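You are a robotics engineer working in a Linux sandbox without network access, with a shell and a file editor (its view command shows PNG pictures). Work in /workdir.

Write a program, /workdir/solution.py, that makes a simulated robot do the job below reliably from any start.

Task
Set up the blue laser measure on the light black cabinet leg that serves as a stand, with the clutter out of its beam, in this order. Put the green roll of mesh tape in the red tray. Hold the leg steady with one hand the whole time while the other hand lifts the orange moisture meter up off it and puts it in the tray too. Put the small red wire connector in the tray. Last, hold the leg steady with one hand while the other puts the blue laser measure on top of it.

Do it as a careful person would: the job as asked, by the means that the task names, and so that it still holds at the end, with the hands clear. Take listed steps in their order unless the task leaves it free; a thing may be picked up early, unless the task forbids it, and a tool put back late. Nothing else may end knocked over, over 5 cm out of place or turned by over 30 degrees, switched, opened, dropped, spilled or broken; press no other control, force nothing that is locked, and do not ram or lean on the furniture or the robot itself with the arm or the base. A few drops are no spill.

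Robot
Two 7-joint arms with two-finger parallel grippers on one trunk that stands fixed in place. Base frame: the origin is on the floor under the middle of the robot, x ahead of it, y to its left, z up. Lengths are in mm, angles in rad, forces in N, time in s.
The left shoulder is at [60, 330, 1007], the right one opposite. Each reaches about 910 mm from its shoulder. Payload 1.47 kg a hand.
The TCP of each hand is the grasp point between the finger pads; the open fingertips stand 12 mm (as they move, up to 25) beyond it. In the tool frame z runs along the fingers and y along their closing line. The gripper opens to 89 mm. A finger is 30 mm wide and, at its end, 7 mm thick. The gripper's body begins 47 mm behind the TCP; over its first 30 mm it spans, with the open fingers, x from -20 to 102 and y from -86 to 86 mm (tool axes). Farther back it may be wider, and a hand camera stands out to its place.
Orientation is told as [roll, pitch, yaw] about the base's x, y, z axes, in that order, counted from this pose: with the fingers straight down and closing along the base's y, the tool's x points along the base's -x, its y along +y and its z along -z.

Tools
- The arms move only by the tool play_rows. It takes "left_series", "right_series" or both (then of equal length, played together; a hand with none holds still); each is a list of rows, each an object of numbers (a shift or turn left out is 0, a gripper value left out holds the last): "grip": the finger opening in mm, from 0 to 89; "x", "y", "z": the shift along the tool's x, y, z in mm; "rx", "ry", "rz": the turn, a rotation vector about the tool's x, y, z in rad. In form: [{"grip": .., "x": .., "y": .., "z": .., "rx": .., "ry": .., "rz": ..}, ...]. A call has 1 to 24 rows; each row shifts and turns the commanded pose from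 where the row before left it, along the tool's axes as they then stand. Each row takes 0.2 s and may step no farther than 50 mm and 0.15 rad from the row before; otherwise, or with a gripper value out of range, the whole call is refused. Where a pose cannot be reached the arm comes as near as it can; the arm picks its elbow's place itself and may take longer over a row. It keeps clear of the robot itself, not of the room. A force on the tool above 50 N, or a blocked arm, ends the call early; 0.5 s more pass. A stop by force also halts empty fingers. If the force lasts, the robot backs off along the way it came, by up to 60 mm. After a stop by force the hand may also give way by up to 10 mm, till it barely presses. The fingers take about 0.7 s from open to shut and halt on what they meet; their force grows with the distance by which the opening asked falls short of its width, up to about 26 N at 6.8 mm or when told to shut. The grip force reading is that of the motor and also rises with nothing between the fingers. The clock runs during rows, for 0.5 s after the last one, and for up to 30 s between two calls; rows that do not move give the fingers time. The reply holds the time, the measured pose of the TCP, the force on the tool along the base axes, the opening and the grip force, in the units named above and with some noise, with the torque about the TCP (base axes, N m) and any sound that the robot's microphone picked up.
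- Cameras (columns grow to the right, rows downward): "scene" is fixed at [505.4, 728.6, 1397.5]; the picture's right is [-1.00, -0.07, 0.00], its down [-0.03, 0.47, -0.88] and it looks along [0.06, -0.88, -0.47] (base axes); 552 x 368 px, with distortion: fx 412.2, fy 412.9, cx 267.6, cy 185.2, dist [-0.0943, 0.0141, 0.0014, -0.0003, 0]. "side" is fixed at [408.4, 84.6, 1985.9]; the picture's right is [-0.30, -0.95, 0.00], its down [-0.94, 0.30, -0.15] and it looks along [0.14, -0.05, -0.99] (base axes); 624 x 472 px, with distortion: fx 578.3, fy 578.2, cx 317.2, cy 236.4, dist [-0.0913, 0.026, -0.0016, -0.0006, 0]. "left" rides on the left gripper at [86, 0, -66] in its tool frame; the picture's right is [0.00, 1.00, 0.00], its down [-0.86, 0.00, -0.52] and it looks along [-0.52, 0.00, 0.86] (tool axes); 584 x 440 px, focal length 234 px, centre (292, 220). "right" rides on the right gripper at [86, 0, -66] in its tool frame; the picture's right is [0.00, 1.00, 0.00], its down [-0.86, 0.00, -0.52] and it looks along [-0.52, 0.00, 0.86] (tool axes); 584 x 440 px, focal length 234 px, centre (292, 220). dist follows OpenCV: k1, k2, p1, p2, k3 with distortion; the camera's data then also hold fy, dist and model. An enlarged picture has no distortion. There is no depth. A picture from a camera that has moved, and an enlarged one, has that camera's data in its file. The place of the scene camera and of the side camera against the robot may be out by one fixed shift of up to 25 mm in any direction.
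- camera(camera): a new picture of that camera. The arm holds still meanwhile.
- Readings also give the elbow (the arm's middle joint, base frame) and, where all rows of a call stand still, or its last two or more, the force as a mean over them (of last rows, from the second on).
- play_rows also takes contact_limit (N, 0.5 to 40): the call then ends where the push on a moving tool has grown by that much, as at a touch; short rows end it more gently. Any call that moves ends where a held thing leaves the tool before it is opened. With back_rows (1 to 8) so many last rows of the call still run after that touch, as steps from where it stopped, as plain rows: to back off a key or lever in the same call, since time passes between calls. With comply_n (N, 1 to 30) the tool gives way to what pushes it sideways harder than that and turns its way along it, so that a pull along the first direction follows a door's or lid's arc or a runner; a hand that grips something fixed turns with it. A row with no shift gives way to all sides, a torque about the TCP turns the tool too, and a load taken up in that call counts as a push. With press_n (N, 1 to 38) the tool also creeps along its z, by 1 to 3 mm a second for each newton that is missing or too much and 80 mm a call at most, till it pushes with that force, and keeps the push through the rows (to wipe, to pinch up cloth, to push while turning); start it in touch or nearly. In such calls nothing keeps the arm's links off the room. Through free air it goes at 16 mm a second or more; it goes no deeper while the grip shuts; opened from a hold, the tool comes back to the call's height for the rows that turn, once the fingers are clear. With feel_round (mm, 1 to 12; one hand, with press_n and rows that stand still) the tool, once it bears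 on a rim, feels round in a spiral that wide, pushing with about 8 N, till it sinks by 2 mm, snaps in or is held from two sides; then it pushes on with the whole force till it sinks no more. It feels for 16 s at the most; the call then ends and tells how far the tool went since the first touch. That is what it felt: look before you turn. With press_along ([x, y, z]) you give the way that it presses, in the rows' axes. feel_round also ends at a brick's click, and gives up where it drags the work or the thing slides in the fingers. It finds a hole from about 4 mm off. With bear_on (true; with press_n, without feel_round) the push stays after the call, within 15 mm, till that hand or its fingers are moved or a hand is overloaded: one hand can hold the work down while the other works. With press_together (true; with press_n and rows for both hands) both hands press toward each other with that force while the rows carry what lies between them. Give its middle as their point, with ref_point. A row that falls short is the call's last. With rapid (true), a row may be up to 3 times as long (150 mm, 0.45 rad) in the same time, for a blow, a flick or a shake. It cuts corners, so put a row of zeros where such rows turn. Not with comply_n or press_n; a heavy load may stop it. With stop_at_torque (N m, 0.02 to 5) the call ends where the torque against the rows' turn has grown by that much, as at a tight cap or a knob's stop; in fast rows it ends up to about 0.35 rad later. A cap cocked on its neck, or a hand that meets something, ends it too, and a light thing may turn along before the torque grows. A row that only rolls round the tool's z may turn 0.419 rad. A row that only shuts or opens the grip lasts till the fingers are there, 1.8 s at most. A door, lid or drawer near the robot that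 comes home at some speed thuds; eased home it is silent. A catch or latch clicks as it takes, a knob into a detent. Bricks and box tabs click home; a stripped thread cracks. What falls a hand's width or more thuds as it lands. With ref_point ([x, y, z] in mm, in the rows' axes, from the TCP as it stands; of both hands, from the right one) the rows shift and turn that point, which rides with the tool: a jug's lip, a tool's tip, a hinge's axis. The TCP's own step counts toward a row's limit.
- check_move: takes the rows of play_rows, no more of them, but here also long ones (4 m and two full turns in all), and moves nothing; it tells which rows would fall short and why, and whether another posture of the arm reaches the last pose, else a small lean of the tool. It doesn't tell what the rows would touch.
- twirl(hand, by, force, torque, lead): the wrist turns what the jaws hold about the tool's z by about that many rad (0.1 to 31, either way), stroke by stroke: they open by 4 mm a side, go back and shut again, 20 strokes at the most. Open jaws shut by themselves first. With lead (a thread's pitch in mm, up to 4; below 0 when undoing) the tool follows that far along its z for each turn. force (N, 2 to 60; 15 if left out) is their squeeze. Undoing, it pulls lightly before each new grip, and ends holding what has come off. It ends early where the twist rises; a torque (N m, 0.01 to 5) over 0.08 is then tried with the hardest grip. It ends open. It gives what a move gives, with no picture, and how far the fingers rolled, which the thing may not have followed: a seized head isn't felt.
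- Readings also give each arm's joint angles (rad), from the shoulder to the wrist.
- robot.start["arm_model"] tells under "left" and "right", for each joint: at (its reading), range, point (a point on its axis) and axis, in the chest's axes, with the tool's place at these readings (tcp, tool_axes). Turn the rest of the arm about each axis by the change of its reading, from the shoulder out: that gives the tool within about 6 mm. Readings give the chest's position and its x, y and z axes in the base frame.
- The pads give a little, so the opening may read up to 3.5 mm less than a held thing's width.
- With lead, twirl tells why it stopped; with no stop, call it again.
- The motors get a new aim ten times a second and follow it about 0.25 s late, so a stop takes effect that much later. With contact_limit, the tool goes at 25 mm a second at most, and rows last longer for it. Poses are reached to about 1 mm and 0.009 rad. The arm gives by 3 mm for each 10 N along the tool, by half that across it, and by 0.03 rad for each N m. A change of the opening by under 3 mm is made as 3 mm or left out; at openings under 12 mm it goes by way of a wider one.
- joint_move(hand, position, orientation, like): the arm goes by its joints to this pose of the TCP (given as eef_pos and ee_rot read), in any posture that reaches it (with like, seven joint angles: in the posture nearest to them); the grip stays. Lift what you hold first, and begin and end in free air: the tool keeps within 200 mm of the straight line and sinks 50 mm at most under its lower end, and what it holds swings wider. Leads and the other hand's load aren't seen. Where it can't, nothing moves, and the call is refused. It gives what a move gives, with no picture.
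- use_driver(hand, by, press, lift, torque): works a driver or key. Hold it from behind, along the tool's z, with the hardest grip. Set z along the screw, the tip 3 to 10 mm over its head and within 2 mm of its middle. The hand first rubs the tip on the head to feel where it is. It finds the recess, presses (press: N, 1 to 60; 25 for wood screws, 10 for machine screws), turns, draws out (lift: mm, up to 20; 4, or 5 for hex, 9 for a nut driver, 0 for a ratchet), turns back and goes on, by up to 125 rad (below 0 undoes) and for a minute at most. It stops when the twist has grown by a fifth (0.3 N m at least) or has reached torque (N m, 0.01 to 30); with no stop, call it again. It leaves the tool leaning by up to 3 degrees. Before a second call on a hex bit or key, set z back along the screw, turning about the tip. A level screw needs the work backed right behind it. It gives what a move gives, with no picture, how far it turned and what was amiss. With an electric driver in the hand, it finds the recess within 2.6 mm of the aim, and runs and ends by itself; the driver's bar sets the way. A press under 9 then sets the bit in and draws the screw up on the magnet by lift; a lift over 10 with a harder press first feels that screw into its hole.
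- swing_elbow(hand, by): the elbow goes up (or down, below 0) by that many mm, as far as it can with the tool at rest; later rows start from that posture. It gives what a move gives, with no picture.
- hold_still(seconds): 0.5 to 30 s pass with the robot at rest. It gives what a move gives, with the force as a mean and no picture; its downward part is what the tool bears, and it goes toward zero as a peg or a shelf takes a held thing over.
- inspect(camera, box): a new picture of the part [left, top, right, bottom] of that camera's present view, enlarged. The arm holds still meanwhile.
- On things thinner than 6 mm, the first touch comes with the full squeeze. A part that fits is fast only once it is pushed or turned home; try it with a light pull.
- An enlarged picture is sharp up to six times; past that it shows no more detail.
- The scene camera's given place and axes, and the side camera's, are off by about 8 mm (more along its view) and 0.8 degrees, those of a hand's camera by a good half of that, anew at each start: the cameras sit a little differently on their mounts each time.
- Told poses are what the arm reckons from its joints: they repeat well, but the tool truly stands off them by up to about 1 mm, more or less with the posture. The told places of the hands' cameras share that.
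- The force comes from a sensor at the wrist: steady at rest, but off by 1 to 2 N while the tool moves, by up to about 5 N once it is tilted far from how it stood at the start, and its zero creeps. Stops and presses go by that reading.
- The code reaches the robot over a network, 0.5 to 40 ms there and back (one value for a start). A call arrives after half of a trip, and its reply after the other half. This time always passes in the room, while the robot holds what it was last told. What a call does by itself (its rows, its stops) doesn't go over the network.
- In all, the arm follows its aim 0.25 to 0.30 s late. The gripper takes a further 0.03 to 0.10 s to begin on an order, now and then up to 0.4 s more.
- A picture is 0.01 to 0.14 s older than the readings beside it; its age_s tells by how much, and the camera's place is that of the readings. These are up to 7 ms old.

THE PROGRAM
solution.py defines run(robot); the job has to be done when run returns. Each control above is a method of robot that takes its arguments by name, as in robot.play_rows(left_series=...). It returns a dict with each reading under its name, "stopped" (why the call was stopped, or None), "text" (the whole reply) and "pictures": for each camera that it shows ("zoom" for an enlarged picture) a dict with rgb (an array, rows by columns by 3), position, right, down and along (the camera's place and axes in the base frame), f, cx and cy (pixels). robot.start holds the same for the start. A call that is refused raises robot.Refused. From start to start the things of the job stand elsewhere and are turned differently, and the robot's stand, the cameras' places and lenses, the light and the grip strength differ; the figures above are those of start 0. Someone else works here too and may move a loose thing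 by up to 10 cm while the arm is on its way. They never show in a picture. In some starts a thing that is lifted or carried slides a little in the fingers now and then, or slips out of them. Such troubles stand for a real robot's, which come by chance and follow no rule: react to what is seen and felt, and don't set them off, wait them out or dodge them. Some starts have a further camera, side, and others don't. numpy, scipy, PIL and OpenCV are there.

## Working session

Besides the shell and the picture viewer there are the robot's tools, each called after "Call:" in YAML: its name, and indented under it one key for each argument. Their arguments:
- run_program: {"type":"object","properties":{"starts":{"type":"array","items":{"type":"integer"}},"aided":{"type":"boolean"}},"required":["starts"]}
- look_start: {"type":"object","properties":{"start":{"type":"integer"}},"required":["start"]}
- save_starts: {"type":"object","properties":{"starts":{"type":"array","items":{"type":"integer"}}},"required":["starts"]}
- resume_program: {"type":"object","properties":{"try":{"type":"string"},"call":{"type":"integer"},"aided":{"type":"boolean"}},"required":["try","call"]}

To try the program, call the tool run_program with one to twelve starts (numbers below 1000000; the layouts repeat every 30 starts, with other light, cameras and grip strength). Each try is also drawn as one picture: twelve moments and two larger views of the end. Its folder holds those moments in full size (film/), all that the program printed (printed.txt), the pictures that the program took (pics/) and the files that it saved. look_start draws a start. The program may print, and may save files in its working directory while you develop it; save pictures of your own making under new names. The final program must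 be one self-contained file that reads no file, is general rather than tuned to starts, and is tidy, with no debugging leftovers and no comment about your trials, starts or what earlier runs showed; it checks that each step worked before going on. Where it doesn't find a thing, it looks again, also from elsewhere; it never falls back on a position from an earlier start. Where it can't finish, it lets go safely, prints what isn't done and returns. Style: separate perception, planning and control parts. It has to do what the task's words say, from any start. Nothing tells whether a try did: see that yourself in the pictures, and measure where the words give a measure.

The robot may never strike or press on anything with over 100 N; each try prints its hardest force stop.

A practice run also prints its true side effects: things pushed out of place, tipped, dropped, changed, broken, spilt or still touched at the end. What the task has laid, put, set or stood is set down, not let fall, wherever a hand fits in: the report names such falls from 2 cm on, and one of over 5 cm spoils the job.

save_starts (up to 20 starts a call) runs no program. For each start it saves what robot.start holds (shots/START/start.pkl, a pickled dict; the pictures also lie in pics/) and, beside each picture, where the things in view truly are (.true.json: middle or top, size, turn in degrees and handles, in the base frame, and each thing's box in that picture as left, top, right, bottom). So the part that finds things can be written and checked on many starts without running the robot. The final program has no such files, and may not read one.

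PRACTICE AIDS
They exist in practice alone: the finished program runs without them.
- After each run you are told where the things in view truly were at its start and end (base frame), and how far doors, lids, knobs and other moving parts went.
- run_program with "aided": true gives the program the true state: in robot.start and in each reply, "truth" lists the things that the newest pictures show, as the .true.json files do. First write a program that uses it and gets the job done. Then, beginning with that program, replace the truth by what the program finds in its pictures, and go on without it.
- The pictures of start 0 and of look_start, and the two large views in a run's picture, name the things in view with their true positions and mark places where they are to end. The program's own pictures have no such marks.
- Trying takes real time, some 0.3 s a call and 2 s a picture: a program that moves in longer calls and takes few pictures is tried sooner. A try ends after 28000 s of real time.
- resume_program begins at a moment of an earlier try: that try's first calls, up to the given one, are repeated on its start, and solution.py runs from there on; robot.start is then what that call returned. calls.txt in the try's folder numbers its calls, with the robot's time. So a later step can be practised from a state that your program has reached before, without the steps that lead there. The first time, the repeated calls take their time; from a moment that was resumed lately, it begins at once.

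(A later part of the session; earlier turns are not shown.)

Call:
run_program:
  starts: [163,164,165,166,167,168,169,170,171,172,173,174]

```text
start 163: the program ran to its end; ended at 245 s after 159 calls; force stops 0; side effects: none; picture: runs/038_start163/film.png
truly, at the start (base frame, mm): mesh tape middle [643.0, -305.0, 915.0], turned -38.0 degrees; punch list tray top [425.0, -166.0, 894.0], turned -44.0 degrees; cabinet leg middle [619.0, 17.0, 940.0], turned -135.0 degrees; moisture meter middle [614.0, 12.0, 1004.0], turned -135.0 degrees; wire connector middle [508.0, 37.0, 903.0], turned 146.0 degrees; laser measure middle [746.0, 122.0, 905.0], turned 123.0 degrees; moisture meter power switch middle [655.0, 52.0, 1025.0], turned to -0.0 degrees (shut 0.0, open 50.0); punch list tray middle [425.0, -166.0, 920.0], turned -44.0 degrees
truly, at the end (base frame, mm): mesh tape middle [395.0, -133.0, 919.0], turned -25.0 degrees; punch list tray top [425.0, -166.0, 894.0], turned -44.0 degrees; cabinet leg middle [619.0, 16.0, 940.0], turned -134.0 degrees; moisture meter middle [480.0, -220.0, 908.0], turned -142.0 degrees; wire connector middle [396.0, -133.0, 907.0], turned 143.0 degrees; laser measure middle [619.0, 18.0, 1005.0], turned -160.0 degrees; punch list tray middle [425.0, -166.0, 920.0], turned -44.0 degrees
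truly, parts that move: moisture meter power switch turns from 0 (shut) to 50 (open) degrees: -0 at the start, -0 to -0 on the way, -0 at the end; laser measure measure key slides from 0 (shut) to 4 (open) mm: -0 at the start, -0 to -0 on the way, -0 at the end; laser measure power switch turns from 0 (shut) to 50 (open) degrees: 0 at the start, 0 to 0 on the way, -0 at the end
All four steps are done.

start 164: the program ran to its end; ended at 294 s after 179 calls; force stops 0; side effects: none; picture: runs/038_start164/film.png
truly, at the start (base frame, mm): mesh tape middle [724.0, -411.0, 916.0], turned 48.0 degrees; punch list tray top [489.0, -160.0, 894.0], turned 45.0 degrees; cabinet leg middle [663.0, 45.0, 940.0], turned -135.0 degrees; moisture meter middle [657.0, 39.0, 1004.0], turned -135.0 degrees; wire connector middle [623.0, -57.0, 903.0], turned 176.0 degrees; laser measure middle [692.0, 204.0, 905.0], turned -48.0 degrees; moisture meter power switch middle [698.0, 80.0, 1025.0], turned to -0.0 degrees (shut 0.0, open 50.0); laser measure power switch middle [659.0, 240.0, 927.0], turned to 0.0 degrees (shut 0.0, open 50.0); laser measure measure key middle [681.0, 216.0, 924.0], slid to -0.0 (shut 0.0, open 4.0); punch list tray middle [489.0, -160.0, 920.0], turned 45.0 degrees
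truly, at the end (base frame, mm): mesh tape middle [460.0, -195.0, 919.0], turned 54.0 degrees; cabinet leg middle [651.0, 129.0, 940.0], turned -131.0 degrees; moisture meter middle [544.0, -104.0, 908.0], turned 143.0 degrees; wire connector middle [459.0, -194.0, 907.0], turned -95.0 degrees; laser measure middle [651.0, 128.0, 1005.0], turned -80.0 degrees
truly, parts that move: moisture meter power switch turns from 0 (shut) to 50 (open) degrees: -0 at the start, -0 to -0 on the way, -0 at the end; laser measure power switch turns from 0 (shut) to 50 (open) degrees: 0 at the start, 0 to 0 on the way, -0 at the end; laser measure measure key slides from 0 (shut) to 4 (open) mm: -0 at the start, -0 to -0 on the way, -0 at the end
All four steps are done.

start 165: the program ran to its end; ended at 260 s after 162 calls; force stops 0; side effects: none; picture: runs/038_start165/film.png
truly, at the start (base frame, mm): mesh tape middle [695.0, -315.0, 915.0], turned 177.0 degrees; punch list tray top [502.0, -107.0, 894.0], turned -42.0 degrees; cabinet leg middle [657.0, 50.0, 940.0], turned -135.0 degrees; moisture meter middle [652.0, 45.0, 1004.0], turned -135.0 degrees; wire connector middle [753.0, 91.0, 903.0], turned -141.0 degrees; laser measure middle [821.0, 217.0, 905.0], turned 128.0 degrees; punch list tray middle [502.0, -107.0, 920.0], turned -42.0 degrees; moisture meter power switch middle [692.0, 86.0, 1025.0], turned to -0.0 degrees (shut 0.0, open 50.0)
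truly, at the end (base frame, mm): mesh tape middle [538.0, -134.0, 919.0], turned 175.0 degrees; cabinet leg middle [657.0, 50.0, 940.0], turned -135.0 degrees; moisture meter middle [446.0, -56.0, 908.0], turned -125.0 degrees; wire connector middle [539.0, -139.0, 907.0], turned 157.0 degrees; laser measure middle [656.0, 51.0, 1005.0], turned 80.0 degrees
truly, parts that move: moisture meter power switch turns from 0 (shut) to 50 (open) degrees: -0 at the start, -0 to -0 on the way, -0 at the end; laser measure measure key slides from 0 (shut) to 4 (open) mm: -0 at the start, -0 to -0 on the way, -0 at the end; laser measure power switch turns from 0 (shut) to 50 (open) degrees: 0 at the start, 0 to 0 on the way, -0 at the end
All four steps are done.

start 166: the program ran to its end; ended at 313 s after 180 calls; force stops 0; side effects: none; picture: runs/038_start166/film.png
truly, at the start (base frame, mm): mesh tape middle [600.0, -148.0, 915.0], turned 141.0 degrees; punch list tray top [427.0, -21.0, 894.0], turned -129.0 degrees; cabinet leg middle [657.0, 121.0, 940.0], turned -135.0 degrees; moisture meter middle [652.0, 116.0, 1004.0], turned -135.0 degrees; wire connector middle [579.0, 209.0, 903.0], turned 96.0 degrees; laser measure middle [933.0, 140.0, 905.0], turned 54.0 degrees; punch list tray middle [427.0, -21.0, 920.0], turned -129.0 degrees; moisture meter power switch middle [692.0, 157.0, 1025.0], turned to -0.0 degrees (shut 0.0, open 50.0)
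truly, at the end (base frame, mm): mesh tape middle [395.0, -53.0, 919.0], turned 154.0 degrees; punch list tray top [427.0, -21.0, 894.0], turned -129.0 degrees; cabinet leg middle [657.0, 121.0, 940.0], turned -135.0 degrees; moisture meter middle [475.0, 42.0, 908.0], turned 149.0 degrees; wire connector middle [395.0, -53.0, 907.0], turned 53.0 degrees; laser measure middle [658.0, 123.0, 1005.0], turned 10.0 degrees
truly, parts that move: moisture meter power switch turns from 0 (shut) to 50 (open) degrees: -0 at the start, -0 to -0 on the way, -0 at the end; laser measure power switch turns from 0 (shut) to 50 (open) degrees: 0 at the start, 0 to 0 on the way, -0 at the end; laser measure measure key slides from 0 (shut) to 4 (open) mm: -0 at the start, -0 to -0 on the way, -0 at the end; bar clamp screw handle turns from 0 (shut) to 2160 (open) degrees: 0 at the start, 0 to 0 on the way, 0 at the end
All four steps are done.

start 167: the program ran to its end; ended at 251 s after 160 calls; force stops 0; side effects: none; picture: runs/038_start167/film.png
truly, at the start (base frame, mm): mesh tape middle [727.0, -397.0, 915.0], turned 115.0 degrees; punch list tray top [432.0, -149.0, 894.0], turned -45.0 degrees; cabinet leg middle [609.0, 28.0, 940.0], turned -135.0 degrees; moisture meter middle [604.0, 22.0, 1004.0], turned -135.0 degrees; wire connector middle [491.0, -18.0, 903.0], turned 118.0 degrees; laser measure middle [803.0, 89.0, 905.0], turned 157.0 degrees; moisture meter power switch middle [644.0, 63.0, 1025.0], turned to -0.0 degrees (shut 0.0, open 50.0); punch list tray middle [432.0, -149.0, 920.0], turned -45.0 degrees
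truly, at the end (base frame, mm): mesh tape middle [403.0, -113.0, 919.0], turned -162.0 degrees; punch list tray top [432.0, -149.0, 894.0], turned -45.0 degrees; cabinet leg middle [609.0, 27.0, 940.0], turned -128.0 degrees; moisture meter middle [482.0, -201.0, 908.0], turned -135.0 degrees; wire connector middle [404.0, -113.0, 907.0], turned 113.0 degrees; laser measure middle [609.0, 28.0, 1005.0], turned -160.0 degrees
truly, parts that move: moisture meter power switch turns from 0 (shut) to 50 (open) degrees: -0 at the start, -0 to -0 on the way, -0 at the end; laser measure measure key slides from 0 (shut) to 4 (open) mm: -0 at the start, -0 to -0 on the way, -0 at the end; laser measure power switch turns from 0 (shut) to 50 (open) degrees: 0 at the start, 0 to 0 on the way, -0 at the end
All four steps are done.

start 168: the program ran to its end; ended at 376 s after 195 calls; force stops 0; side effects: none; picture: runs/038_start168/film.png
truly, at the start (base frame, mm): mesh tape middle [720.0, 255.0, 915.0], turned 60.0 degrees; punch list tray top [421.0, 250.0, 894.0], turned 0.0 degrees; cabinet leg middle [424.0, 500.0, 940.0], turned -90.0 degrees; moisture meter middle [424.0, 493.0, 1004.0], turned -90.0 degrees; wire connector middle [444.0, 369.0, 903.0], turned 165.0 degrees; laser measure middle [582.0, 699.0, 905.0], turned 65.0 degrees; moisture meter power switch middle [424.0, 550.0, 1025.0], turned to -0.0 degrees (shut 0.0, open 50.0); laser measure power switch middle [562.0, 655.0, 927.0], turned to 0.0 degrees (shut 0.0, open 50.0); punch list tray middle [421.0, 250.0, 920.0], turned 0.0 degrees; laser measure measure key middle [575.0, 684.0, 924.0], slid to -0.0 (shut 0.0, open 4.0)
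truly, at the end (base frame, mm): mesh tape middle [465.0, 251.0, 919.0], turned 58.0 degrees; punch list tray top [421.0, 250.0, 894.0], turned 0.0 degrees; cabinet leg middle [423.0, 499.0, 940.0], turned -95.0 degrees; moisture meter middle [340.0, 253.0, 908.0], turned -82.0 degrees; laser measure middle [424.0, 499.0, 1005.0], turned 60.0 degrees; laser measure power switch middle [400.0, 457.0, 1027.0], turned to -0.0 degrees (shut 0.0, open 50.0); laser measure measure key middle [416.0, 485.0, 1024.0], slid to -0.0 (shut 0.0, open 4.0); moisture meter power switch middle [332.0, 310.0, 929.0], turned to -0.0 degrees (shut 0.0, open 50.0); punch list tray middle [421.0, 250.0, 920.0], turned 0.0 degrees
truly, parts that move: moisture meter power switch turns from 0 (shut) to 50 (open) degrees: -0 at the start, -0 to -0 on the way, -0 at the end; laser measure power switch turns from 0 (shut) to 50 (open) degrees: 0 at the start, 0 to 0 on the way, -0 at the end; laser measure measure key slides from 0 (shut) to 4 (open) mm: -0 at the start, -0 to -0 on the way, -0 at the end
All four steps are done.

start 169: the program ran to its end; ended at 327 s after 195 calls; force stops 0; side effects: none; picture: runs/038_start169/film.png
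truly, at the start (base frame, mm): mesh tape middle [648.0, -368.0, 915.0], turned 110.0 degrees; punch list tray top [506.0, -146.0, 894.0], turned -47.0 degrees; cabinet leg middle [621.0, 86.0, 940.0], turned -135.0 degrees; moisture meter middle [616.0, 81.0, 1004.0], turned -135.0 degrees; wire connector middle [711.0, 60.0, 903.0], turned -158.0 degrees; laser measure middle [820.0, 376.0, 905.0], turned 161.0 degrees; punch list tray middle [506.0, -146.0, 920.0], turned -47.0 degrees; moisture meter power switch middle [656.0, 122.0, 1025.0], turned to -0.0 degrees (shut 0.0, open 50.0)
truly, at the end (base frame, mm): mesh tape middle [541.0, -178.0, 919.0], turned 111.0 degrees; cabinet leg middle [620.0, 86.0, 940.0], turned -136.0 degrees; moisture meter middle [452.0, -91.0, 908.0], turned -129.0 degrees; wire connector middle [538.0, -177.0, 907.0], turned -127.0 degrees; laser measure middle [622.0, 86.0, 1005.0], turned 70.0 degrees
truly, parts that move: moisture meter power switch turns from 0 (shut) to 50 (open) degrees: -0 at the start, -0 to -0 on the way, -0 at the end; laser measure measure key slides from 0 (shut) to 4 (open) mm: -0 at the start, -0 to -0 on the way, -0 at the end; laser measure power switch turns from 0 (shut) to 50 (open) degrees: 0 at the start, 0 to 0 on the way, -0 at the end
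Trying again to put the mesh tape in the red tray: the mesh tape is not where it was
Trying again to put the mesh tape in the red tray: the mesh tape slipped out of the fingers
All four steps are done.

start 170: the program ran to its end; ended at 427 s after 228 calls; force stops 0; side effects: none; picture: runs/038_start170/film.png
truly, at the start (base frame, mm): mesh tape middle [666.0, -484.0, 915.0], turned -179.0 degrees; punch list tray top [461.0, -236.0, 894.0], turned 124.0 degrees; cabinet leg middle [613.0, -47.0, 940.0], turned -135.0 degrees; moisture meter middle [608.0, -53.0, 1004.0], turned -135.0 degrees; wire connector middle [656.0, -167.0, 903.0], turned -37.0 degrees; laser measure middle [924.0, 193.0, 905.0], turned 77.0 degrees; punch list tray middle [461.0, -236.0, 920.0], turned 124.0 degrees; moisture meter power switch middle [649.0, -12.0, 1025.0], turned to -0.0 degrees (shut 0.0, open 50.0)
truly, at the end (base frame, mm): mesh tape middle [440.0, -195.0, 919.0], turned -121.0 degrees; cabinet leg middle [616.0, -47.0, 940.0], turned -135.0 degrees; moisture meter middle [502.0, -301.0, 908.0], turned -154.0 degrees; wire connector middle [439.0, -196.0, 907.0], turned -55.0 degrees; laser measure middle [617.0, -47.0, 1005.0], turned 60.0 degrees; punch list tray middle [461.0, -236.0, 920.0], turned 124.0 degrees; moisture meter power switch middle [554.0, -275.0, 929.0], turned to -0.0 degrees (shut 0.0, open 50.0)
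truly, parts that move: moisture meter power switch turns from 0 (shut) to 50 (open) degrees: -0 at the start, -0 to -0 on the way, -0 at the end; laser measure power switch turns from 0 (shut) to 50 (open) degrees: 0 at the start, 0 to 0 on the way, -0 at the end; laser measure measure key slides from 0 (shut) to 4 (open) mm: -0 at the start, -0 to -0 on the way, -0 at the end
Trying again to put the laser measure on the cabinet leg: the laser measure is not where it was
Trying again to put the laser measure on the cabinet leg: the laser measure slipped out of the fingers
All four steps are done.

start 171: the program ran to its end; ended at 251 s after 162 calls; force stops 0; side effects: none; picture: runs/038_start171/film.png
truly, at the start (base frame, mm): mesh tape middle [621.0, -366.0, 915.0], turned 113.0 degrees; punch list tray top [428.0, -145.0, 894.0], turned -45.0 degrees; cabinet leg middle [605.0, 32.0, 940.0], turned -135.0 degrees; moisture meter middle [599.0, 27.0, 1004.0], turned -135.0 degrees; wire connector middle [544.0, -59.0, 903.0], turned 47.0 degrees; laser measure middle [625.0, 140.0, 905.0], turned 137.0 degrees; moisture meter power switch middle [640.0, 67.0, 1025.0], turned to -0.0 degrees (shut 0.0, open 50.0); punch list tray middle [428.0, -145.0, 920.0], turned -45.0 degrees; laser measure measure key middle [637.0, 129.0, 924.0], slid to -0.0 (shut 0.0, open 4.0); laser measure power switch middle [661.0, 107.0, 927.0], turned to 0.0 degrees (shut 0.0, open 50.0)
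truly, at the end (base frame, mm): mesh tape middle [399.0, -111.0, 919.0], turned 123.0 degrees; cabinet leg middle [604.0, 31.0, 940.0], turned -134.0 degrees; moisture meter middle [482.0, -202.0, 908.0], turned -143.0 degrees; wire connector middle [399.0, -111.0, 907.0], turned 43.0 degrees; laser measure middle [602.0, 30.0, 1005.0], turned -150.0 degrees
truly, parts that move: moisture meter power switch turns from 0 (shut) to 50 (open) degrees: -0 at the start, -0 to -0 on the way, -0 at the end; laser measure measure key slides from 0 (shut) to 4 (open) mm: -0 at the start, -0 to -0 on the way, -0 at the end; laser measure power switch turns from 0 (shut) to 50 (open) degrees: 0 at the start, 0 to 0 on the way, -0 at the end
All four steps are done.

start 172: the program ran to its end; ended at 286 s after 171 calls; force stops 0; side effects: none; picture: runs/038_start172/film.png
truly, at the start (base frame, mm): mesh tape middle [741.0, -259.0, 915.0], turned -58.0 degrees; punch list tray top [525.0, -2.0, 894.0], turned 36.0 degrees; cabinet leg middle [740.0, 108.0, 940.0], turned -135.0 degrees; moisture meter middle [735.0, 103.0, 1004.0], turned -135.0 degrees; wire connector middle [852.0, 161.0, 903.0], turned -164.0 degrees; laser measure middle [794.0, 323.0, 905.0], turned -48.0 degrees; punch list tray middle [525.0, -2.0, 920.0], turned 36.0 degrees; moisture meter power switch middle [776.0, 144.0, 1025.0], turned to -0.0 degrees (shut 0.0, open 50.0)
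truly, at the end (base frame, mm): mesh tape middle [486.0, -25.0, 919.0], turned -60.0 degrees; punch list tray top [525.0, -2.0, 894.0], turned 36.0 degrees; cabinet leg middle [741.0, 107.0, 940.0], turned -136.0 degrees; moisture meter middle [586.0, 41.0, 908.0], turned -62.0 degrees; wire connector middle [488.0, -28.0, 907.0], turned -164.0 degrees; laser measure middle [741.0, 106.0, 1005.0], turned -10.0 degrees
truly, parts that move: moisture meter power switch turns from 0 (shut) to 50 (open) degrees: -0 at the start, -0 to -0 on the way, -0 at the end; laser measure measure key slides from 0 (shut) to 4 (open) mm: -0 at the start, -0 to -0 on the way, -0 at the end; laser measure power switch turns from 0 (shut) to 50 (open) degrees: 0 at the start, 0 to 0 on the way, -0 at the end
Trying again to put the mesh tape in the red tray: the mesh tape is not where it was
All four steps are done.

start 173: the program ran to its end; ended at 392 s after 217 calls; force stops 0; side effects: none; picture: runs/038_start173/film.png
truly, at the start (base frame, mm): mesh tape middle [740.0, -213.0, 915.0], turned -103.0 degrees; punch list tray top [551.0, 15.0, 894.0], turned -45.0 degrees; cabinet leg middle [728.0, 192.0, 940.0], turned -135.0 degrees; moisture meter middle [722.0, 186.0, 1004.0], turned -135.0 degrees; wire connector middle [658.0, 91.0, 903.0], turned 9.0 degrees; laser measure middle [795.0, 346.0, 905.0], turned 139.0 degrees; punch list tray middle [551.0, 15.0, 920.0], turned -45.0 degrees
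truly, at the end (base frame, mm): mesh tape middle [524.0, 48.0, 919.0], turned -98.0 degrees; cabinet leg middle [726.0, 193.0, 940.0], turned -140.0 degrees; moisture meter middle [603.0, -35.0, 908.0], turned -135.0 degrees; wire connector middle [524.0, 48.0, 907.0], turned 96.0 degrees; laser measure middle [726.0, 191.0, 1005.0], turned 20.0 degrees
truly, parts that move: moisture meter power switch turns from 0 (shut) to 50 (open) degrees: -0 at the start, -0 to -0 on the way, -0 at the end; laser measure measure key slides from 0 (shut) to 4 (open) mm: -0 at the start, -0 to -0 on the way, -0 at the end; laser measure power switch turns from 0 (shut) to 50 (open) degrees: 0 at the start, 0 to 0 on the way, -0 at the end
Trying again to put the mesh tape in the red tray: the mesh tape is not where it was
Trying again to put the moisture meter in the red tray: the moisture meter is not where it was
All four steps are done.

start 174: the program ran to its end; ended at 388 s after 213 calls; force stops 0; side effects: none; picture: runs/038_start174/film.png
truly, at the start (base frame, mm): mesh tape middle [722.0, -398.0, 915.0], turned 161.0 degrees; punch list tray top [438.0, -154.0, 894.0], turned 144.0 degrees; cabinet leg middle [675.0, -39.0, 940.0], turned -135.0 degrees; moisture meter middle [670.0, -44.0, 1004.0], turned -135.0 degrees; wire connector middle [742.0, 3.0, 903.0], turned -53.0 degrees; laser measure middle [904.0, 92.0, 905.0], turned 52.0 degrees; moisture meter power switch middle [711.0, -3.0, 1025.0], turned to -0.0 degrees (shut 0.0, open 50.0); punch list tray middle [438.0, -154.0, 920.0], turned 144.0 degrees
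truly, at the end (base frame, mm): mesh tape middle [404.0, -124.0, 919.0], turned -105.0 degrees; cabinet leg middle [677.0, -39.0, 940.0], turned -136.0 degrees; moisture meter middle [495.0, -202.0, 908.0], turned -134.0 degrees; wire connector middle [404.0, -125.0, 907.0], turned -138.0 degrees; laser measure middle [676.0, -40.0, 1005.0], turned -170.0 degrees
truly, parts that move: moisture meter power switch turns from 0 (shut) to 50 (open) degrees: -0 at the start, -0 to -0 on the way, -0 at the end; laser measure power switch turns from 0 (shut) to 50 (open) degrees: 0 at the start, 0 to 0 on the way, -0 at the end; laser measure measure key slides from 0 (shut) to 4 (open) mm: -0 at the start, -0 to -0 on the way, -0 at the end
Trying again to put the laser measure on the cabinet leg: the laser measure is not where it was
All four steps are done.
```

```bash
cd /workdir; sed -n 420,948p src/d_plan.py
```

```text
    top = thing.size[0 if lying else 2] / 2
    for tilt, spare in itertools.product(np.radians([0, 15, 30, 42, 52]), (5.5, 9)):
        grip = shift(z=top) @ pinch(tilt, 2 * top - spare, 17)[0]
        for azimuth in azimuths:
            tool = shift(*pose[:3, 3]) @ turn(z=azimuth) @ grip
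            cost = tilt ** 2 + 8 / (2 * top - spare) + lying * abs(tool[:3, 1] @ pose[:3, 2])
            yield grasp_of((tilt, spare, lying * azimuth), tool,
                           invert(tool) @ pose if lying else invert(grip), 18, cost)


def leg_grasps(thing, pose):
    """Pinches of the thin upper part of the bare leg."""
    for tilt, azimuth in itertools.product(np.radians([0, 20, 40, 55]), np.arange(18) * np.pi / 9):
        tool = pose @ turn(z=azimuth) @ shift(z=thing.size[2] / 2) @ pinch(tilt, 28, 28)[0]
        yield grasp_of((tilt, azimuth), tool, invert(tool) @ pose, 28, tilt ** 2)


GRASPS = {TAPE: tape_grasps, METER: device_grasps, LASER: device_grasps,
          CONNECTOR: connector_grasps, LEG: leg_grasps}


def plan_grasps(space, thing):
    """Grasps of a thing where it lies that the hand can take, cheapest first."""
    grasps = list(GRASPS[thing](thing, space.room.poses[thing]))
    tools, widths = np.array([g.tool for g in grasps]), np.array([g.width for g in grasps])
    near = space.arm.in_range(tools)
    openings, fits = np.zeros(len(tools)), np.full(len(tools), np.inf)
    around = space.imagined({thing: None})
    for width in np.unique(widths[near]):
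        index = np.flatnonzero(near & (widths == width))
        shut = around.hand_clearance(tools[index], width)
        for spare in (28, 20, 12):
            clearance = space.hand_clearance(tools[index], width + spare)
            fit = np.where((clearance > 2) & (shut > 1.5), tight(clearance, 7) + 4 / spare, np.inf)
            better = fit < fits[index]
            openings[index[better]], fits[index[better]] = width + spare, fit[better]
    index = np.flatnonzero(np.isfinite(fits))
    joints, strain = space.postures(tools[index], OPEN, leans=(0.0, -0.7, 0.7))
    for n, k in enumerate(index):
        grasps[k].hand, grasps[k].joints, grasps[k].opening = space.hand, joints[n], openings[k]
        grasps[k].cost += fits[k] + strain[n] + space.room.mishaps[space.hand, grasps[k].kind]
    return by_cost(grasps[k] for k in index[np.isfinite(strain)])


LEG_WIDTH = 37.0
LEG_OPENING = 78.0


def plan_holds(space):
    """Grasps of the leg's column from the side, near the fingertips; a few for each azimuth."""
    x, y, _ = space.room.poses[LEG][:3, 3]
    azimuths, slopes, heights = corners(np.radians(np.arange(0, 360, 8)),
                                        np.radians([11, 15, 19, 22, 25, 28, 32]),
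                                        (30, 36, 42, 48)).T
    tools = np.array([aimed((x, y, BENCH_TOP + height), azimuth, np.pi / 2 - slope) @ shift(z=-13)
                      for azimuth, slope, height in zip(azimuths, slopes, heights)])
    index = np.flatnonzero(space.arm.in_range(tools))
    if not len(index):
        return []
    clearance = np.minimum(space.hand_clearance(tools[index], LEG_OPENING),
                           space.hand_clearance(tools[index], LEG_WIDTH + 16))
    index, clearance = index[clearance > 3], clearance[clearance > 3]
    joints, strain = space.postures(tools[index], LEG_WIDTH, leans=(0.0, -0.6, 0.6, -1.2, 1.2))
    costs = strain + tight(clearance, 8) + 4 * slopes[index] ** 2 + (heights[index] - 30) / 80
    holds = by_cost(SimpleNamespace(hand=space.hand, tool=tools[k], joints=joints[n],
                                    width=LEG_WIDTH, opening=LEG_OPENING, kind=azimuths[k],
                                    cost=costs[n] + space.room.mishaps[space.hand, azimuths[k]])
                    for n, k in enumerate(index) if np.isfinite(costs[n]))
    return thinned(holds, lambda hold: hold.kind, 3)


def thinned(options, key, count):
    """The first few options for each value of a key."""
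    seen = Counter()
    return [option for option in options
            if seen.update([key(option)]) or seen[key(option)] <= count]


# ---- Places to set things down: stacks of poses, and their costs ---------------------

def spun(poses, costs, degrees):
    """Each pose turned all round about its own upright."""
    turned = [pose_of(pose[:3, 3], (turn(z=yaw) @ pose)[:3, :3])
              for pose in poses for yaw in np.radians(np.arange(0, 360, degrees))]
    return np.array(turned).reshape(-1, 4, 4), np.repeat(costs, 360 // degrees)


def tray_targets(room, thing, attitude, ends=(-1, 1)):
    """Poses on the tray's free floor; the tape goes to an end, to leave room for the rest."""
    tray, around = room.poses[TRAY], room.imagined({thing: None})
    yaws = np.radians([0, 82, 90, 98, 180, 262, 270, 278, 45, 135, 225, 315])
    yaws = yaws[:1] if thing.round else yaws
    places = corners(np.arange(-108, 109, 3), np.arange(-66, 67, 3 if thing.round else 6), (0,))
    if thing is TAPE:
        places = corners(np.outer(ends, (41, 45)).ravel(), (0, -5, 5), (0,))
    poses = np.array([tray @ turn(z=yaw) @ attitude for yaw in yaws] * len(places))
    poses[:, :3, 3] = np.repeat(carry(tray, places), len(yaws), axis=0)
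    poses[:, 2, 3] = thing.standing(0, 0, TRAY_FLOOR, 0, attitude)[2, 3]
    skins = placed(shift(z=12) @ poses, balls(thing.skin))
    inside = from_box(carry(invert(tray), skins[..., :3]), *TRAY_INSIDE).max(axis=1) < -2.5
    poses, skins = poses[inside], skins[inside]
    clearance = around.from_things(skins)
    costs = tight(clearance, 10)
    if thing is TAPE:
        costs += (45 - np.abs(carry(invert(tray), poses[:, :3, 3])[:, 0])) / 8
    if thing is CONNECTOR:
        costs += tight(around.from_things(placed(shift(z=24) @ poses, balls([0 * UP], 12))), AMPLE)
    index = np.flatnonzero(clearance > 2.5)
    index = index[np.argsort(costs[index], kind="stable")]
    if thing is CONNECTOR:
        index = thinned(index, lambda k: tuple(np.round(poses[k, :2, 3] / 25)), 1)[:24]
    poses, costs = poses[index[:160]], costs[index[:160]]
    return spun(poses, costs, 20) if thing.round else (poses, costs)


def leg_targets(room, thing, attitude):
    """Poses on top of the leg; none for a thing that would not be upright."""
    x, y, _ = room.poses[LEG][:3, 3]
    count = int(attitude is UPRIGHT)
    return spun([thing.standing(x, y, LEG_TOP)] * count, np.zeros(count), 10)


def sparing(hold, thing, targets):
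    """The targets at which a thing leaves the steadying hand its way out."""
    poses, costs = targets
    swept = placed(hold.way_out.tools, hand_balls(round(hold.opening))).reshape(-1, 4)
    clearance = np.array([np.min(thing.distance(carry(invert(pose), swept[:, :3])) - swept[:, 3])
                          for pose in poses])
    return poses[clearance > 0.4], (costs + tight(clearance, 15))[clearance > 0.4]


def bench_targets(space, thing, attitude=None, onward=lambda grasp: 0.0):
    """Poses on the free bench; the more easy grasps the hand has there, the cheaper.

    onward gives what it costs to go on from there in a grasp.
    """
    room = space.room
    pose = room.poses[thing]
    present = resting_attitude(thing, pose)
    flat = thing.standing(0, 0, BENCH_TOP, heading((pose @ invert(present))[:, 0]),
                          present if attitude is None else attitude)
    offsets = corners(*[np.arange(-420, 421, 15 if thing is TAPE else 30)] * 2, (0,))
    places = (pose[:3, 3] + offsets @ room.bench[:3, :3].T) * [1, 1, 0] + flat[:3, 3]
    places = places[room.over_bench(places, 0.8 * thing.radius)
                    & (length(places - space.arm.shoulder) < 920)]
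    if not len(places):
        return np.zeros((0, 4, 4)), np.zeros(0)
    poses = np.array([pose_of(place, flat[:3, :3]) for place in places])
    poses, _ = spun(poses, places[:, 0], 360 if thing.round else 20)
    grasps = [g for g in GRASPS[thing](thing, flat) if g.cost < 3.5]
    grasps = grasps[::len(grasps) // 150 + 1]
    stretch = space.arm.stretch(poses[:, None] @ invert(flat) @ np.array([g.tool for g in grasps]))
    efforts = np.array([grasp.cost + onward(grasp) for grasp in grasps])
    ease = np.exp(-efforts - np.maximum(abs(stretch - 500) / 45 - 2, 0))
    ease = np.mean(ease * (stretch < Arm.LONGEST_STRETCH - 8), axis=1)
    clearance = room.imagined({thing: None}).from_things(placed(poses, balls(thing.skin[::2], 35)))
    costs = (-np.log(ease + 1e-9) + 1.5 * tight(clearance + 35, 60)
             + length((poses - pose)[:, :2, 3]) / 170)
    index = np.flatnonzero((ease > 0) & (clearance + 35 > 6))
    return poses[index], costs[index] - costs[index].min(initial=10)


def pitched(poses, tools, angle):
    """Poses turned about the tools' closing lines, by an angle that makes the tools steeper."""
    spins = Rotation.from_rotvec(tools[:, :3, 1] * -angle).as_matrix()
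    result = poses.copy()
    result[:, :3, :3] = spins @ poses[:, :3, :3]
    return result


def lowered_skin(thing, pose):
    """Balls round a thing and where it is just before it is lowered, in its own frame."""
    return balls(np.vstack([thing.skin[::2], thing.skin[1::2] + 16 * pose[2, :3]]))


def plan_releases(space, thing, held, width, targets, now, thorough=False):
    """Tool poses that put a held thing on one of the targets, cheapest first.

    Where the hand doesn't fit in all the way, it lets go a few mm short, or with one end of
    the thing down first.
    """
    poses, costs = targets
    index = np.argsort(costs, kind="stable")
    releases = []
    easings = [(0, 0), (5, 0), (0, 0.1), (10, 0), (0, 0.18), (14, 0), (0, 0.25)]
    for short, pitch in easings + [(7, 0.15), (18, 0)] * thorough:
        if not len(index) or len(releases) > (40 if thorough else 8):
            break
        if pitch and (thing is TAPE or poses[0, 2, 3] > LEG_TOP):
            continue
        ends = pitched(poses[index], poses[index] @ invert(held), pitch)
        falls = thing.foot(poses[index]) - thing.foot(ends) + short
        ends[:, 2, 3] += falls
        tools = ends @ invert(held)
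        kept = np.flatnonzero(space.arm.in_range(tools))[:450]
        beside = space.from_other_arm(placed(ends[kept], lowered_skin(thing, ends[0])))
        clearance = np.minimum(space.hand_clearance(tools[kept], width + 8),
                               beside - 1 + 3 * thorough)
        kept, clearance, beside = (values[clearance > 1.5 - thorough]
                                   for values in (kept, clearance, beside))
        cost = (costs[index[kept]] + falls[kept] / 6 + 1.5 * tight(clearance, 8)
                + 2 * tight(beside, AMPLE) + 0.1 * apart(tools[kept], now)[1])
        order = np.argsort(cost)[:100]
        _, strain = space.postures(tools[kept[order]], width)
        releases += [SimpleNamespace(tool=tools[kept[k]], target=poses[index[kept[k]]],
                                     short=short, cost=cost[k] + strain[n])
                     for n, k in enumerate(order) if np.isfinite(strain[n])]
        index = np.delete(index, kept)
    return by_cost(releases)


# ---- Moving a thing ------------------------------------------------------------------

def plan_lift(space, joints, thing, held, width):
    """The way of a grasped thing up off its place.

    It goes inward too where the arm is stretched, it tips up where the arm has no room
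    above, and it first slides out where something hangs over the thing.
    """
    def is_roofed(tool):
        above = placed(shift(z=25) @ tool[None] @ held, balls(thing.skin))
        return space.room.from_fixtures(above)[0] < 8

    tool = space.arm.tool(joints)
    inward, front = space.inward(tool[:3, 3]), -space.room.bench[:3, 1]
    ups = [[12 * UP], [12 * UP + 12 * inward], [2 * UP + 2 * inward, 10 * UP + 30 * inward]]
    slides = [[1.5 * UP, 1.5 * UP + way * front, 12 * UP + (way + 4) * front]
              for way in (14, 28, 42)]
    ways = [(way, 0) for way in (slides + ups if is_roofed(tool) else ups + slides)]
    for way, pitch in ways + [(way, -0.07) for way in ups[:2]]:
        start = pitched((tool @ held)[None], tool[None], pitch)[0] @ invert(held)
        result = space.sweep(joints, [shift(*step) @ start for step in way], width)
        if result is not None and result.clearance > 0 and not is_roofed(result.tools[-1]):
            load = space.load_clearance(thing, result.tools @ held)
            if load.min() > min(load[0], 0) - 2 and load[-1] > min(load[0] + 2, 5):
                result.roofed = is_roofed(tool)
                return result
    return None


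def plan_carry(space, joints, thing, held, width, release, thorough):
    """A low way of a held thing to a point over its target, and from there down."""
    tool = space.arm.tool(joints)
    foot, goal_foot = thing.foot(tool @ held), thing.foot(release.tool @ held)
    drops = np.arange(14, 170, 4.0)
    skins = placed(np.array([shift(z=z) for z in drops]) @ release.tool @ held, balls(thing.skin))
    barred = np.minimum(space.from_other_arm(skins) + 3 * thorough,
                        space.room.from_fixtures(skins)) < 1.5
    if barred[0]:
        return None
    clear = space.from_all(skins[:np.argmax(np.r_[barred, True])])
    needed = np.clip(clear[:12].max() - 1.5, 2 - 4 * thorough, 8)
    lowest = goal_foot + drops[np.argmax(clear > min(1.3 * needed, clear.max() - 0.1))]
    # The fingers pass above the switch of a device, should it fall out from between them.
    heights = np.array([22 if thing.round else 44, 74, 86, 114, 145]
                       + [22, 67, 100, 108, 128] * thorough)
    levels = np.unique(np.clip(BENCH_TOP + heights + 8 * (thing is TAPE), lowest,
                               goal_foot + drops[len(clear) - 1]))
    overs = np.array([shift(z=level - goal_foot) @ release.tool for level in levels])
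    levels = levels[np.isfinite(space.postures(overs, width)[1])]
    inward = space.inward((tool[:3, 3] + release.tool[:3, 3]) / 2)
    first = space.load_clearance(thing, (tool @ held)[None])[0]
    # In a slanting pinch the tape may swing into line with the fingers, and so hang lower.
    sag = shift(z=-(thing is TAPE) * TAPE_RADII[1] * length(held[2, :2]))
    found = []
    ways = list(itertools.product(levels, (0, 40), (0, 90, -90), (0.5,), (0, 1)))
    if thorough:
        ways += list(itertools.product(levels, (0, 80), (0, 50, 140), (0.25, 0.75), (-1, 1)))
    for level, drawn, aside, share, early in ways:
        if sum(result.level == level for result in found) == 2:
            continue
        start = shift(*(max(level - foot, 0) * UP + drawn * inward)) @ tool
        over = shift(z=level - goal_foot) @ release.tool
        halfway = shift(*(aside * inward)) @ blend(start, over, share)
        if early:
            halfway[2, 3] = (max if early > 0 else min)(start[2, 3], over[2, 3])
        waypoints = [start, halfway, over]
        load = space.load_clearance(thing, subdivided([tool] + waypoints, 15, 0.15) @ held)
        if (load.min() < min(needed, first - 1.5)
                or not space.room.over_bench((halfway @ held)[None, :3, 3], 20)[0]):
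            continue
        result = space.sweep(joints, waypoints + [release.tool], width)
        if result is None or result.clearance < 0.5:
            continue
        over_steps = len(subdivided([tool] + waypoints, 8, 0.06))
        passing = space.hand_clearance(result.tools[3:over_steps], width).min()
        sagging = space.load_clearance(thing, sag @ subdivided(waypoints, 15, 0.15) @ held).min()
        snags = sagging < min(load.min(), 6) - 0.5
        result.level = level
        result.cost = (1.5 * tight(passing, 12) + 0.5 * tight(result.clearance, 6) + 0.4 * snags
                       + 0.3 * tight(load.min(), 12) + 0.3 * space.arm.strain(result.path).max()
                       + (abs(aside) + drawn + level - BENCH_TOP) / 400)
        found.append(result)
        if passing > 8 and not snags or len(found) == 8:
            break
    return cheapest(found)


def plan_delivery(space, joints, thing, held, width, targets, tries, thorough=False):
    """How to bring a held thing onto a target and get the hand out; None if there's no way."""
    tried = []
    now = space.arm.tool(joints)
    for release in plan_releases(space, thing, held, width, targets, now, thorough):
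        if any(np.all(np.less(apart(release.tool, tool), (25, 0.3))) for tool in tried):
            continue
        if len(tried) == tries:
            break
        tried.append(release.tool)
        release.carry = plan_carry(space, joints, thing, held, width, release, thorough)
        if release.carry is None:
            continue
        after = space.imagined({thing: release.target})
        for spare in (22, 14, 8):
            release.opening = width + spare
            release.way_out = plan_way_out(after, release.carry.path[-1], release.opening, 70)
            if release.way_out is not None and (spare == 8 or release.way_out.clearance > 2.5):
                release.cost += release.carry.cost + release.way_out.cost
                return release
    return None


def releaser(space, thing, targets):
    """A function that gives the releases for a grasp, and works them out once for each kind."""
    bare, known = space.imagined({thing: None}), {}

    def releases(grasp):
        if grasp.kind not in known:
            known[grasp.kind] = plan_releases(bare, thing, grasp.held, grasp.width, targets,
                                              grasp.tool)
        return known[grasp.kind]

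    return releases


def plan_options(space, thing, targets, enough):
    """Grasps from which a target can be reached, each with its releases, cheapest first."""
    options, releases = [], releaser(space, thing, targets)
    grasps = [grasp for grasp in (plan_grasps(space, thing) if len(targets[0]) else ())
              if (targets[0][0] @ invert(grasp.held))[2, 2] < -0.35]
    for grasp in thinned(grasps, lambda grasp: grasp.kind, 3)[:110]:
        if sum(option.cost < grasp.cost + 1.2 for option in options) >= enough:
            break
        if releases(grasp):
            options.append(SimpleNamespace(grasp=grasp, releases=releases(grasp),
                                           cost=grasp.cost + releases(grasp)[0].cost))
    return by_cost(options)


def plan_move(space, thing, grasp, targets):
    """The whole way of a thing in this grasp: in, up, over, down and out; None if there's none."""
    bare = space.imagined({thing: None})
    way_in = plan_way_in(space, grasp.joints, grasp.opening, 90)
    lift = way_in and plan_lift(bare, grasp.joints, thing, grasp.held, grasp.width)
    delivery = lift and plan_delivery(bare, lift.path[-1], thing, grasp.held, grasp.width,
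                                      targets, tries=3)
    return delivery and SimpleNamespace(grasp=grasp, way_in=way_in, lift=lift, delivery=delivery,
                                        hold=None, target=delivery.target,
                                        cost=grasp.cost + way_in.cost + delivery.cost)


def first_few(plans, count, tries):
    """The cheapest of the first plans that work out."""
    return cheapest(itertools.islice(filter(None, itertools.islice(plans, tries)), count))


def plan_alone(space, thing, targets):
    """A move of a thing to a target by one hand, the other arm staying as it is."""
    return first_few((plan_move(space, thing, option.grasp, targets)
                      for option in plan_options(space, thing, targets, 14)), 2, 14)


def pair_up(space, thing, options, holds):
    """Pairs of a grasp and a hold of the leg that leave each other room, cheapest first."""
    cases = [(option.grasp, release) for option in options for release in option.releases[:30]]
    costs = np.array([grasp.cost + release.cost for grasp, release in cases])

    def room_needed(grasp, release, model):
        return np.vstack([placed(grasp.tool, model(round(grasp.opening))),
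                          placed(release.tool, model(round(grasp.width + 14))),
                          placed(release.target, lowered_skin(thing, release.target)[::2])])

    coarse = np.array([room_needed(grasp, release, hand_bulk) for grasp, release in cases])
    pairs = []
    for hold in holds:
        beside = Workspace(space.room.imagined(stances={hold.hand: (hold.joints, hold.width)}),
                           space.hand)
        hopes = from_balls(coarse, beside.coarse).min(axis=1) + 8 - BETWEEN_ARMS
        index = np.argsort(costs + 2.5 * tight(hopes, 30))[:40]
        index = index[hopes[index] > -8]
        if len(index):
            fine = np.array([room_needed(*cases[k], hand_balls) for k in index])
            pairs += [SimpleNamespace(grasp=cases[k][0], hold=hold, space=beside, spare=gap,
                                      cost=costs[k] + hold.cost + 2.5 * tight(gap, 30))
                      for k, gap in zip(index, beside.from_other_arm(fine)) if gap > 3]
    pairs = thinned(by_cost(pairs), lambda pair: (pair.grasp.kind, pair.hold.kind), 1)
    return thinned(thinned(pairs, lambda pair: pair.grasp.kind, 2), lambda pair: pair.hold.kind, 5)


def plan_steadied(space, thing, targets):
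    """A move of a thing by one hand, together with a hold of the leg by the other."""
    holder = Workspace(space.room, other(space.hand))

    def worked_out(pair):
        hold = copy.copy(pair.hold)
        hold.way_in = plan_way_in(holder, hold.joints, hold.opening, 90)
        if hold.way_in is None or hold.way_in.clearance < 2:
            return None
        plan = plan_move(pair.space, thing, pair.grasp, targets)
        hold.way_out = plan and plan_way_out(holder.imagined({thing: plan.target}), hold.joints,
                                             hold.opening, 80)
        if hold.way_out is None or hold.way_out.clearance < 2:
            return None
        plan.hold = hold
        plan.spare = pair.spare  #DEV
        plan.cost += hold.cost + hold.way_out.cost + 2.5 * tight(pair.spare, 30)
        return plan

    options = plan_options(space, thing, targets, 40)
    holds = options and plan_holds(holder)
    pairs = holds and pair_up(space, thing, options, holds)
    return first_few(map(worked_out, pairs), 2, 16)


def plan_drag(space, thing, targets):
    """A slide of a thing over the bench, under the shut fingertips; None if there's none."""
    pose = space.room.poses[thing]
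    poses, costs = targets
    distances, angles = apart(poses, pose)
    index = np.flatnonzero((angles < 0.01) & (distances > 10) & (distances < 300))
    lies_flat = pose[2, 2] > 0.997 and thing.foot(pose) < BENCH_TOP + 2
    if thing.bare is None or not lies_flat or not len(index):
        return None
    tools, effort = [], []
    for point, tilt, side in itertools.product(carry(pose, thing.bare),
                                               np.radians([25, 38, 48, 56, 62, 67]),
                                               np.radians([0, -15, 15])):
        tools.append(aimed(point, heading(point - space.arm.shoulder) + side, tilt)
                     @ shift(15, 0, 1 - fingertip(0)))
        effort.append(0.3 * tilt ** 2 + abs(side) + length((point - space.arm.shoulder)[:2]) / 300)
    tools = shift(z=8) @ np.array(tools)
    joints, strain = space.postures(tools, 0)
    effort = np.where(space.hand_clearance(tools, 0) > 6, effort + strain, np.inf)
    bare = space.imagined({thing: None})
    for k in np.argsort(effort)[:6]:
        way_in = np.isfinite(effort[k]) and plan_way_in(space, joints[k], 0, 60)
        for n in index[np.argsort(costs[index])][:25] if way_in else ():
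            slide = shift(*(poses[n] - pose)[:2, 3])
            passing = bare.room.from_things(
                placed(subdivided([pose, slide @ pose], 8, 1), balls(thing.skin)))
            if passing.min() < min(passing[0] - 1, 12 if thing is not TAPE else 6):
                continue
            way = bare.sweep(joints[k], [shift(z=-8) @ slide @ tools[k]], 0)
            way_out = way and way.clearance > 3 and plan_way_out(bare, way.path[-1], 0, 60)
            if way_out:
                touch = SimpleNamespace(hand=space.hand, tool=tools[k], opening=0)
                return SimpleNamespace(touch=touch, way_in=way_in, slide=slide, way_out=way_out,
                                       target=slide @ pose, cost=costs[n] + strain[k] + 1)
    return None


def relocations(space, planner, thing, targets, tries):
    """Plans that take a thing to one of the targets, each to another part of the bench.

    A try that fails gives None.
    """
    poses, costs = targets
    for _ in range(tries):
        plan = planner(space, thing, (poses, costs)) if len(poses) else None
        if len(poses):
            distances, angles = apart(poses, plan.target if plan else poses[np.argmin(costs)])
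            if plan:
                near = (distances < 45) & ((angles < 0.4) | thing.round)
                plan.targets = poses[near], (distances / 30 + 2 * angles * (not thing.round))[near]
                plan.cost += planner is plan_alone
            others = distances > np.where(angles < 0.5, 70, 45)
            poses, costs = poses[others], costs[others]
        yield plan


def staging_targets(space, thing, goals):
    """Poses on the bench from which a hand can readily take a thing to one of the goals."""
    releases = releaser(space, thing, goals)
    return bench_targets(space, thing, onward=lambda grasp: min(
        (release.cost for release in releases(grasp)), default=np.inf))


def plan_relocation(room, thing, hands, stagings, plan_step, fair):
    """A drag or a move to one of the stagings after which plan_step(room) succeeds best.

    If none does that, the one that leaves the thing handiest.
    """
    sources = [relocations(Workspace(room, hand), planner, thing, targets, 7) for targets, hand,
               planner in itertools.product(stagings, hands, (plan_drag, plan_alone))]
    plans = []
    for rank, batch in enumerate(zip(*sources)):
        for plan in filter(None, batch):
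            plan.then = plan_step(room.imagined({thing: plan.target}))
            plan.cost += plan.then.cost if plan.then else 20
            plans.append(plan)
        if any(plan.then and plan.then.cost < fair + rank for plan in plans):
            break
    return cheapest(plans)


def plan_return(room, thing, place, hands):
    """A move of a thing, unturned and by less than 5 cm, back toward a place; or None."""
    pose = room.poses[thing]
    steps = np.vstack([ring(way, 0, 16) for way in (15, 30, 43)])
    poses = np.array([shift(*step) @ pose for step in steps])
    gains = length((pose - place)[:2, 3]) - length((poses - place)[:, :2, 3])
    clearance = room.imagined({thing: None}).from_things(placed(poses, balls(thing.skin)))
    good = (gains > 12) & (clearance > 8)
    targets = poses[good], (43 - gains[good]) / 5
    plan = cheapest(plan_alone(Workspace(room, hand), thing, targets) for hand in hands)
    if plan:
        plan.targets = targets
    return plan


def plan_righting(room, thing, hands):
    """A move that stands a fallen device on an end, or lays it upright from there."""
    on_end = abs(room.poses[thing][2, 0]) > 0.7
    plans = []
    for hand, attitude in itertools.product(hands, [UPRIGHT] if on_end else ON_END):
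        space = Workspace(room, hand)
        found = relocations(space, plan_alone, thing, bench_targets(space, thing, attitude), 4)
        plans.append(next((plan for plan in filter(None, found) if on_end or plan_righting(
            room.imagined({thing: plan.target}), thing, hands)), None))
    return cheapest(plans)
```

```bash
cd /workdir && ls runs/038_start168/pics | grep png | tr '\n' ' '; echo; grep -n "" runs/038_start168/calls.txt | sed -n 100,140p | tr '\n' ';'
```

```text
000_left.png 000_right.png 000_scene.png 000_side.png 004_scene.png 005_side.png 007_left.png 009_left.png 017_right.png 022_scene.png 023_side.png 028_right.png 031_right.png 033_right.png 037_right.png 039_right.png 042_right.png 044_right.png 053_right.png 058_scene.png 059_side.png 064_left.png 067_left.png 069_left.png 071_left.png 077_right.png 080_right.png 082_right.png 085_right.png 088_right.png 090_right.png 092_right.png 100_right.png 107_left.png 111_scene.png 112_side.png 115_left.png 117_left.png 120_left.png 122_left.png 125_left.png 127_left.png 130_left.png 132_left.png 138_left.png 142_scene.png 143_side.png 148_left.png 150_left.png 152_left.png 156_left.png 158_left.png 160_left.png 162_left.png 172_left.png 175_scene.png 176_side.png 180_left.png 182_left.png 184_left.png 186_left.png 192_right.png 194_right.png 196_right.png 198_right.png 201_right.png 203_right.png 206_right.png 208_right.png 214_right.png 222_left.png 
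100:100 191.8 s camera;101:101 194.2 s play_rows;102:102 194.2 s camera;103:103 197.0 s play_rows;104:104 198.1 s play_rows;105:105 198.1 s camera;106:106 200.1 s play_rows;107:107 200.1 s camera;108:108 201.9 s play_rows;109:109 201.9 s camera;110:110 203.7 s play_rows;111:111 203.7 s camera;112:112 206.9 s play_rows;113:113 208.7 s play_rows;114:114 211.0 s play_rows;115:115 213.4 s play_rows;116:116 213.4 s camera;117:117 214.7 s joint_move;118:118 216.9 s joint_move;119:119 219.1 s play_rows;120:120 219.1 s camera;121:121 219.1 s camera;122:122 240.5 s play_rows;123:123 243.2 s joint_move;124:124 244.7 s joint_move;125:125 244.7 s camera;126:126 247.9 s play_rows;127:127 247.9 s camera;128:128 250.3 s play_rows;129:129 250.3 s camera;130:130 253.0 s play_rows;131:131 254.3 s play_rows;132:132 254.3 s camera;133:133 256.0 s play_rows;134:134 256.0 s camera;135:135 258.8 s play_rows;136:136 258.8 s camera;137:137 261.6 s play_rows;138:138 261.6 s camera;139:139 262.4 s play_rows;140:140 264.6 s play_rows;
```

View /workdir/runs/038_start168/film.png

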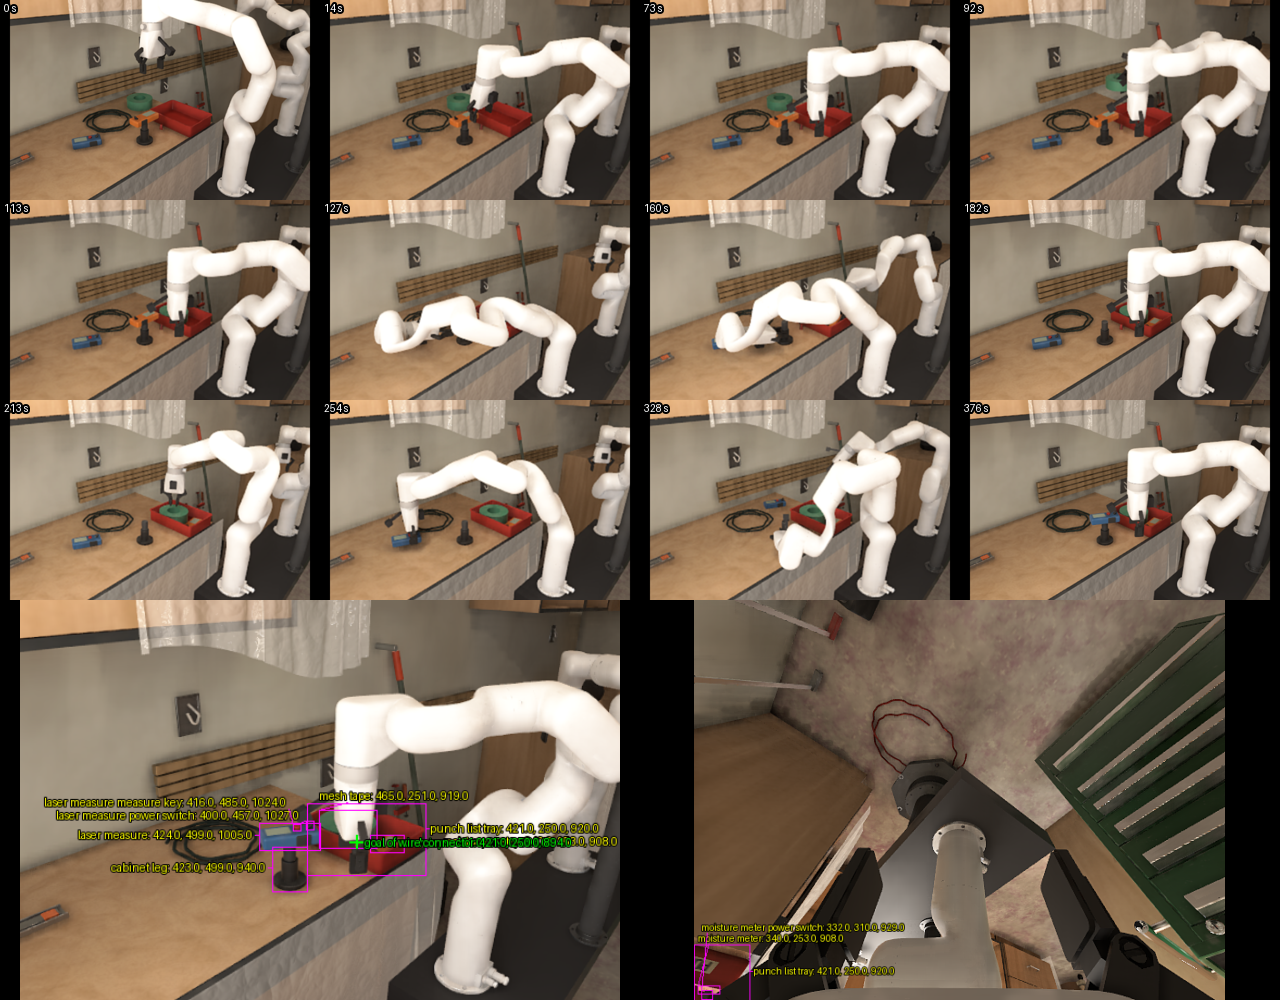

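```bash
cd /workdir && python - <<'EOF'
import cv2,numpy as np
d='runs/038_start168/pics/'
ims=[cv2.resize(cv2.imread(d+n+'.png'),(700,528)) for n in ('132_left','138_left','143_side','176_side')]
cv2.imwrite('v/c168.png',np.vstack([np.hstack(ims[:2]),np.hstack(ims[2:])]))
EOF
```

```text
(no output)
```

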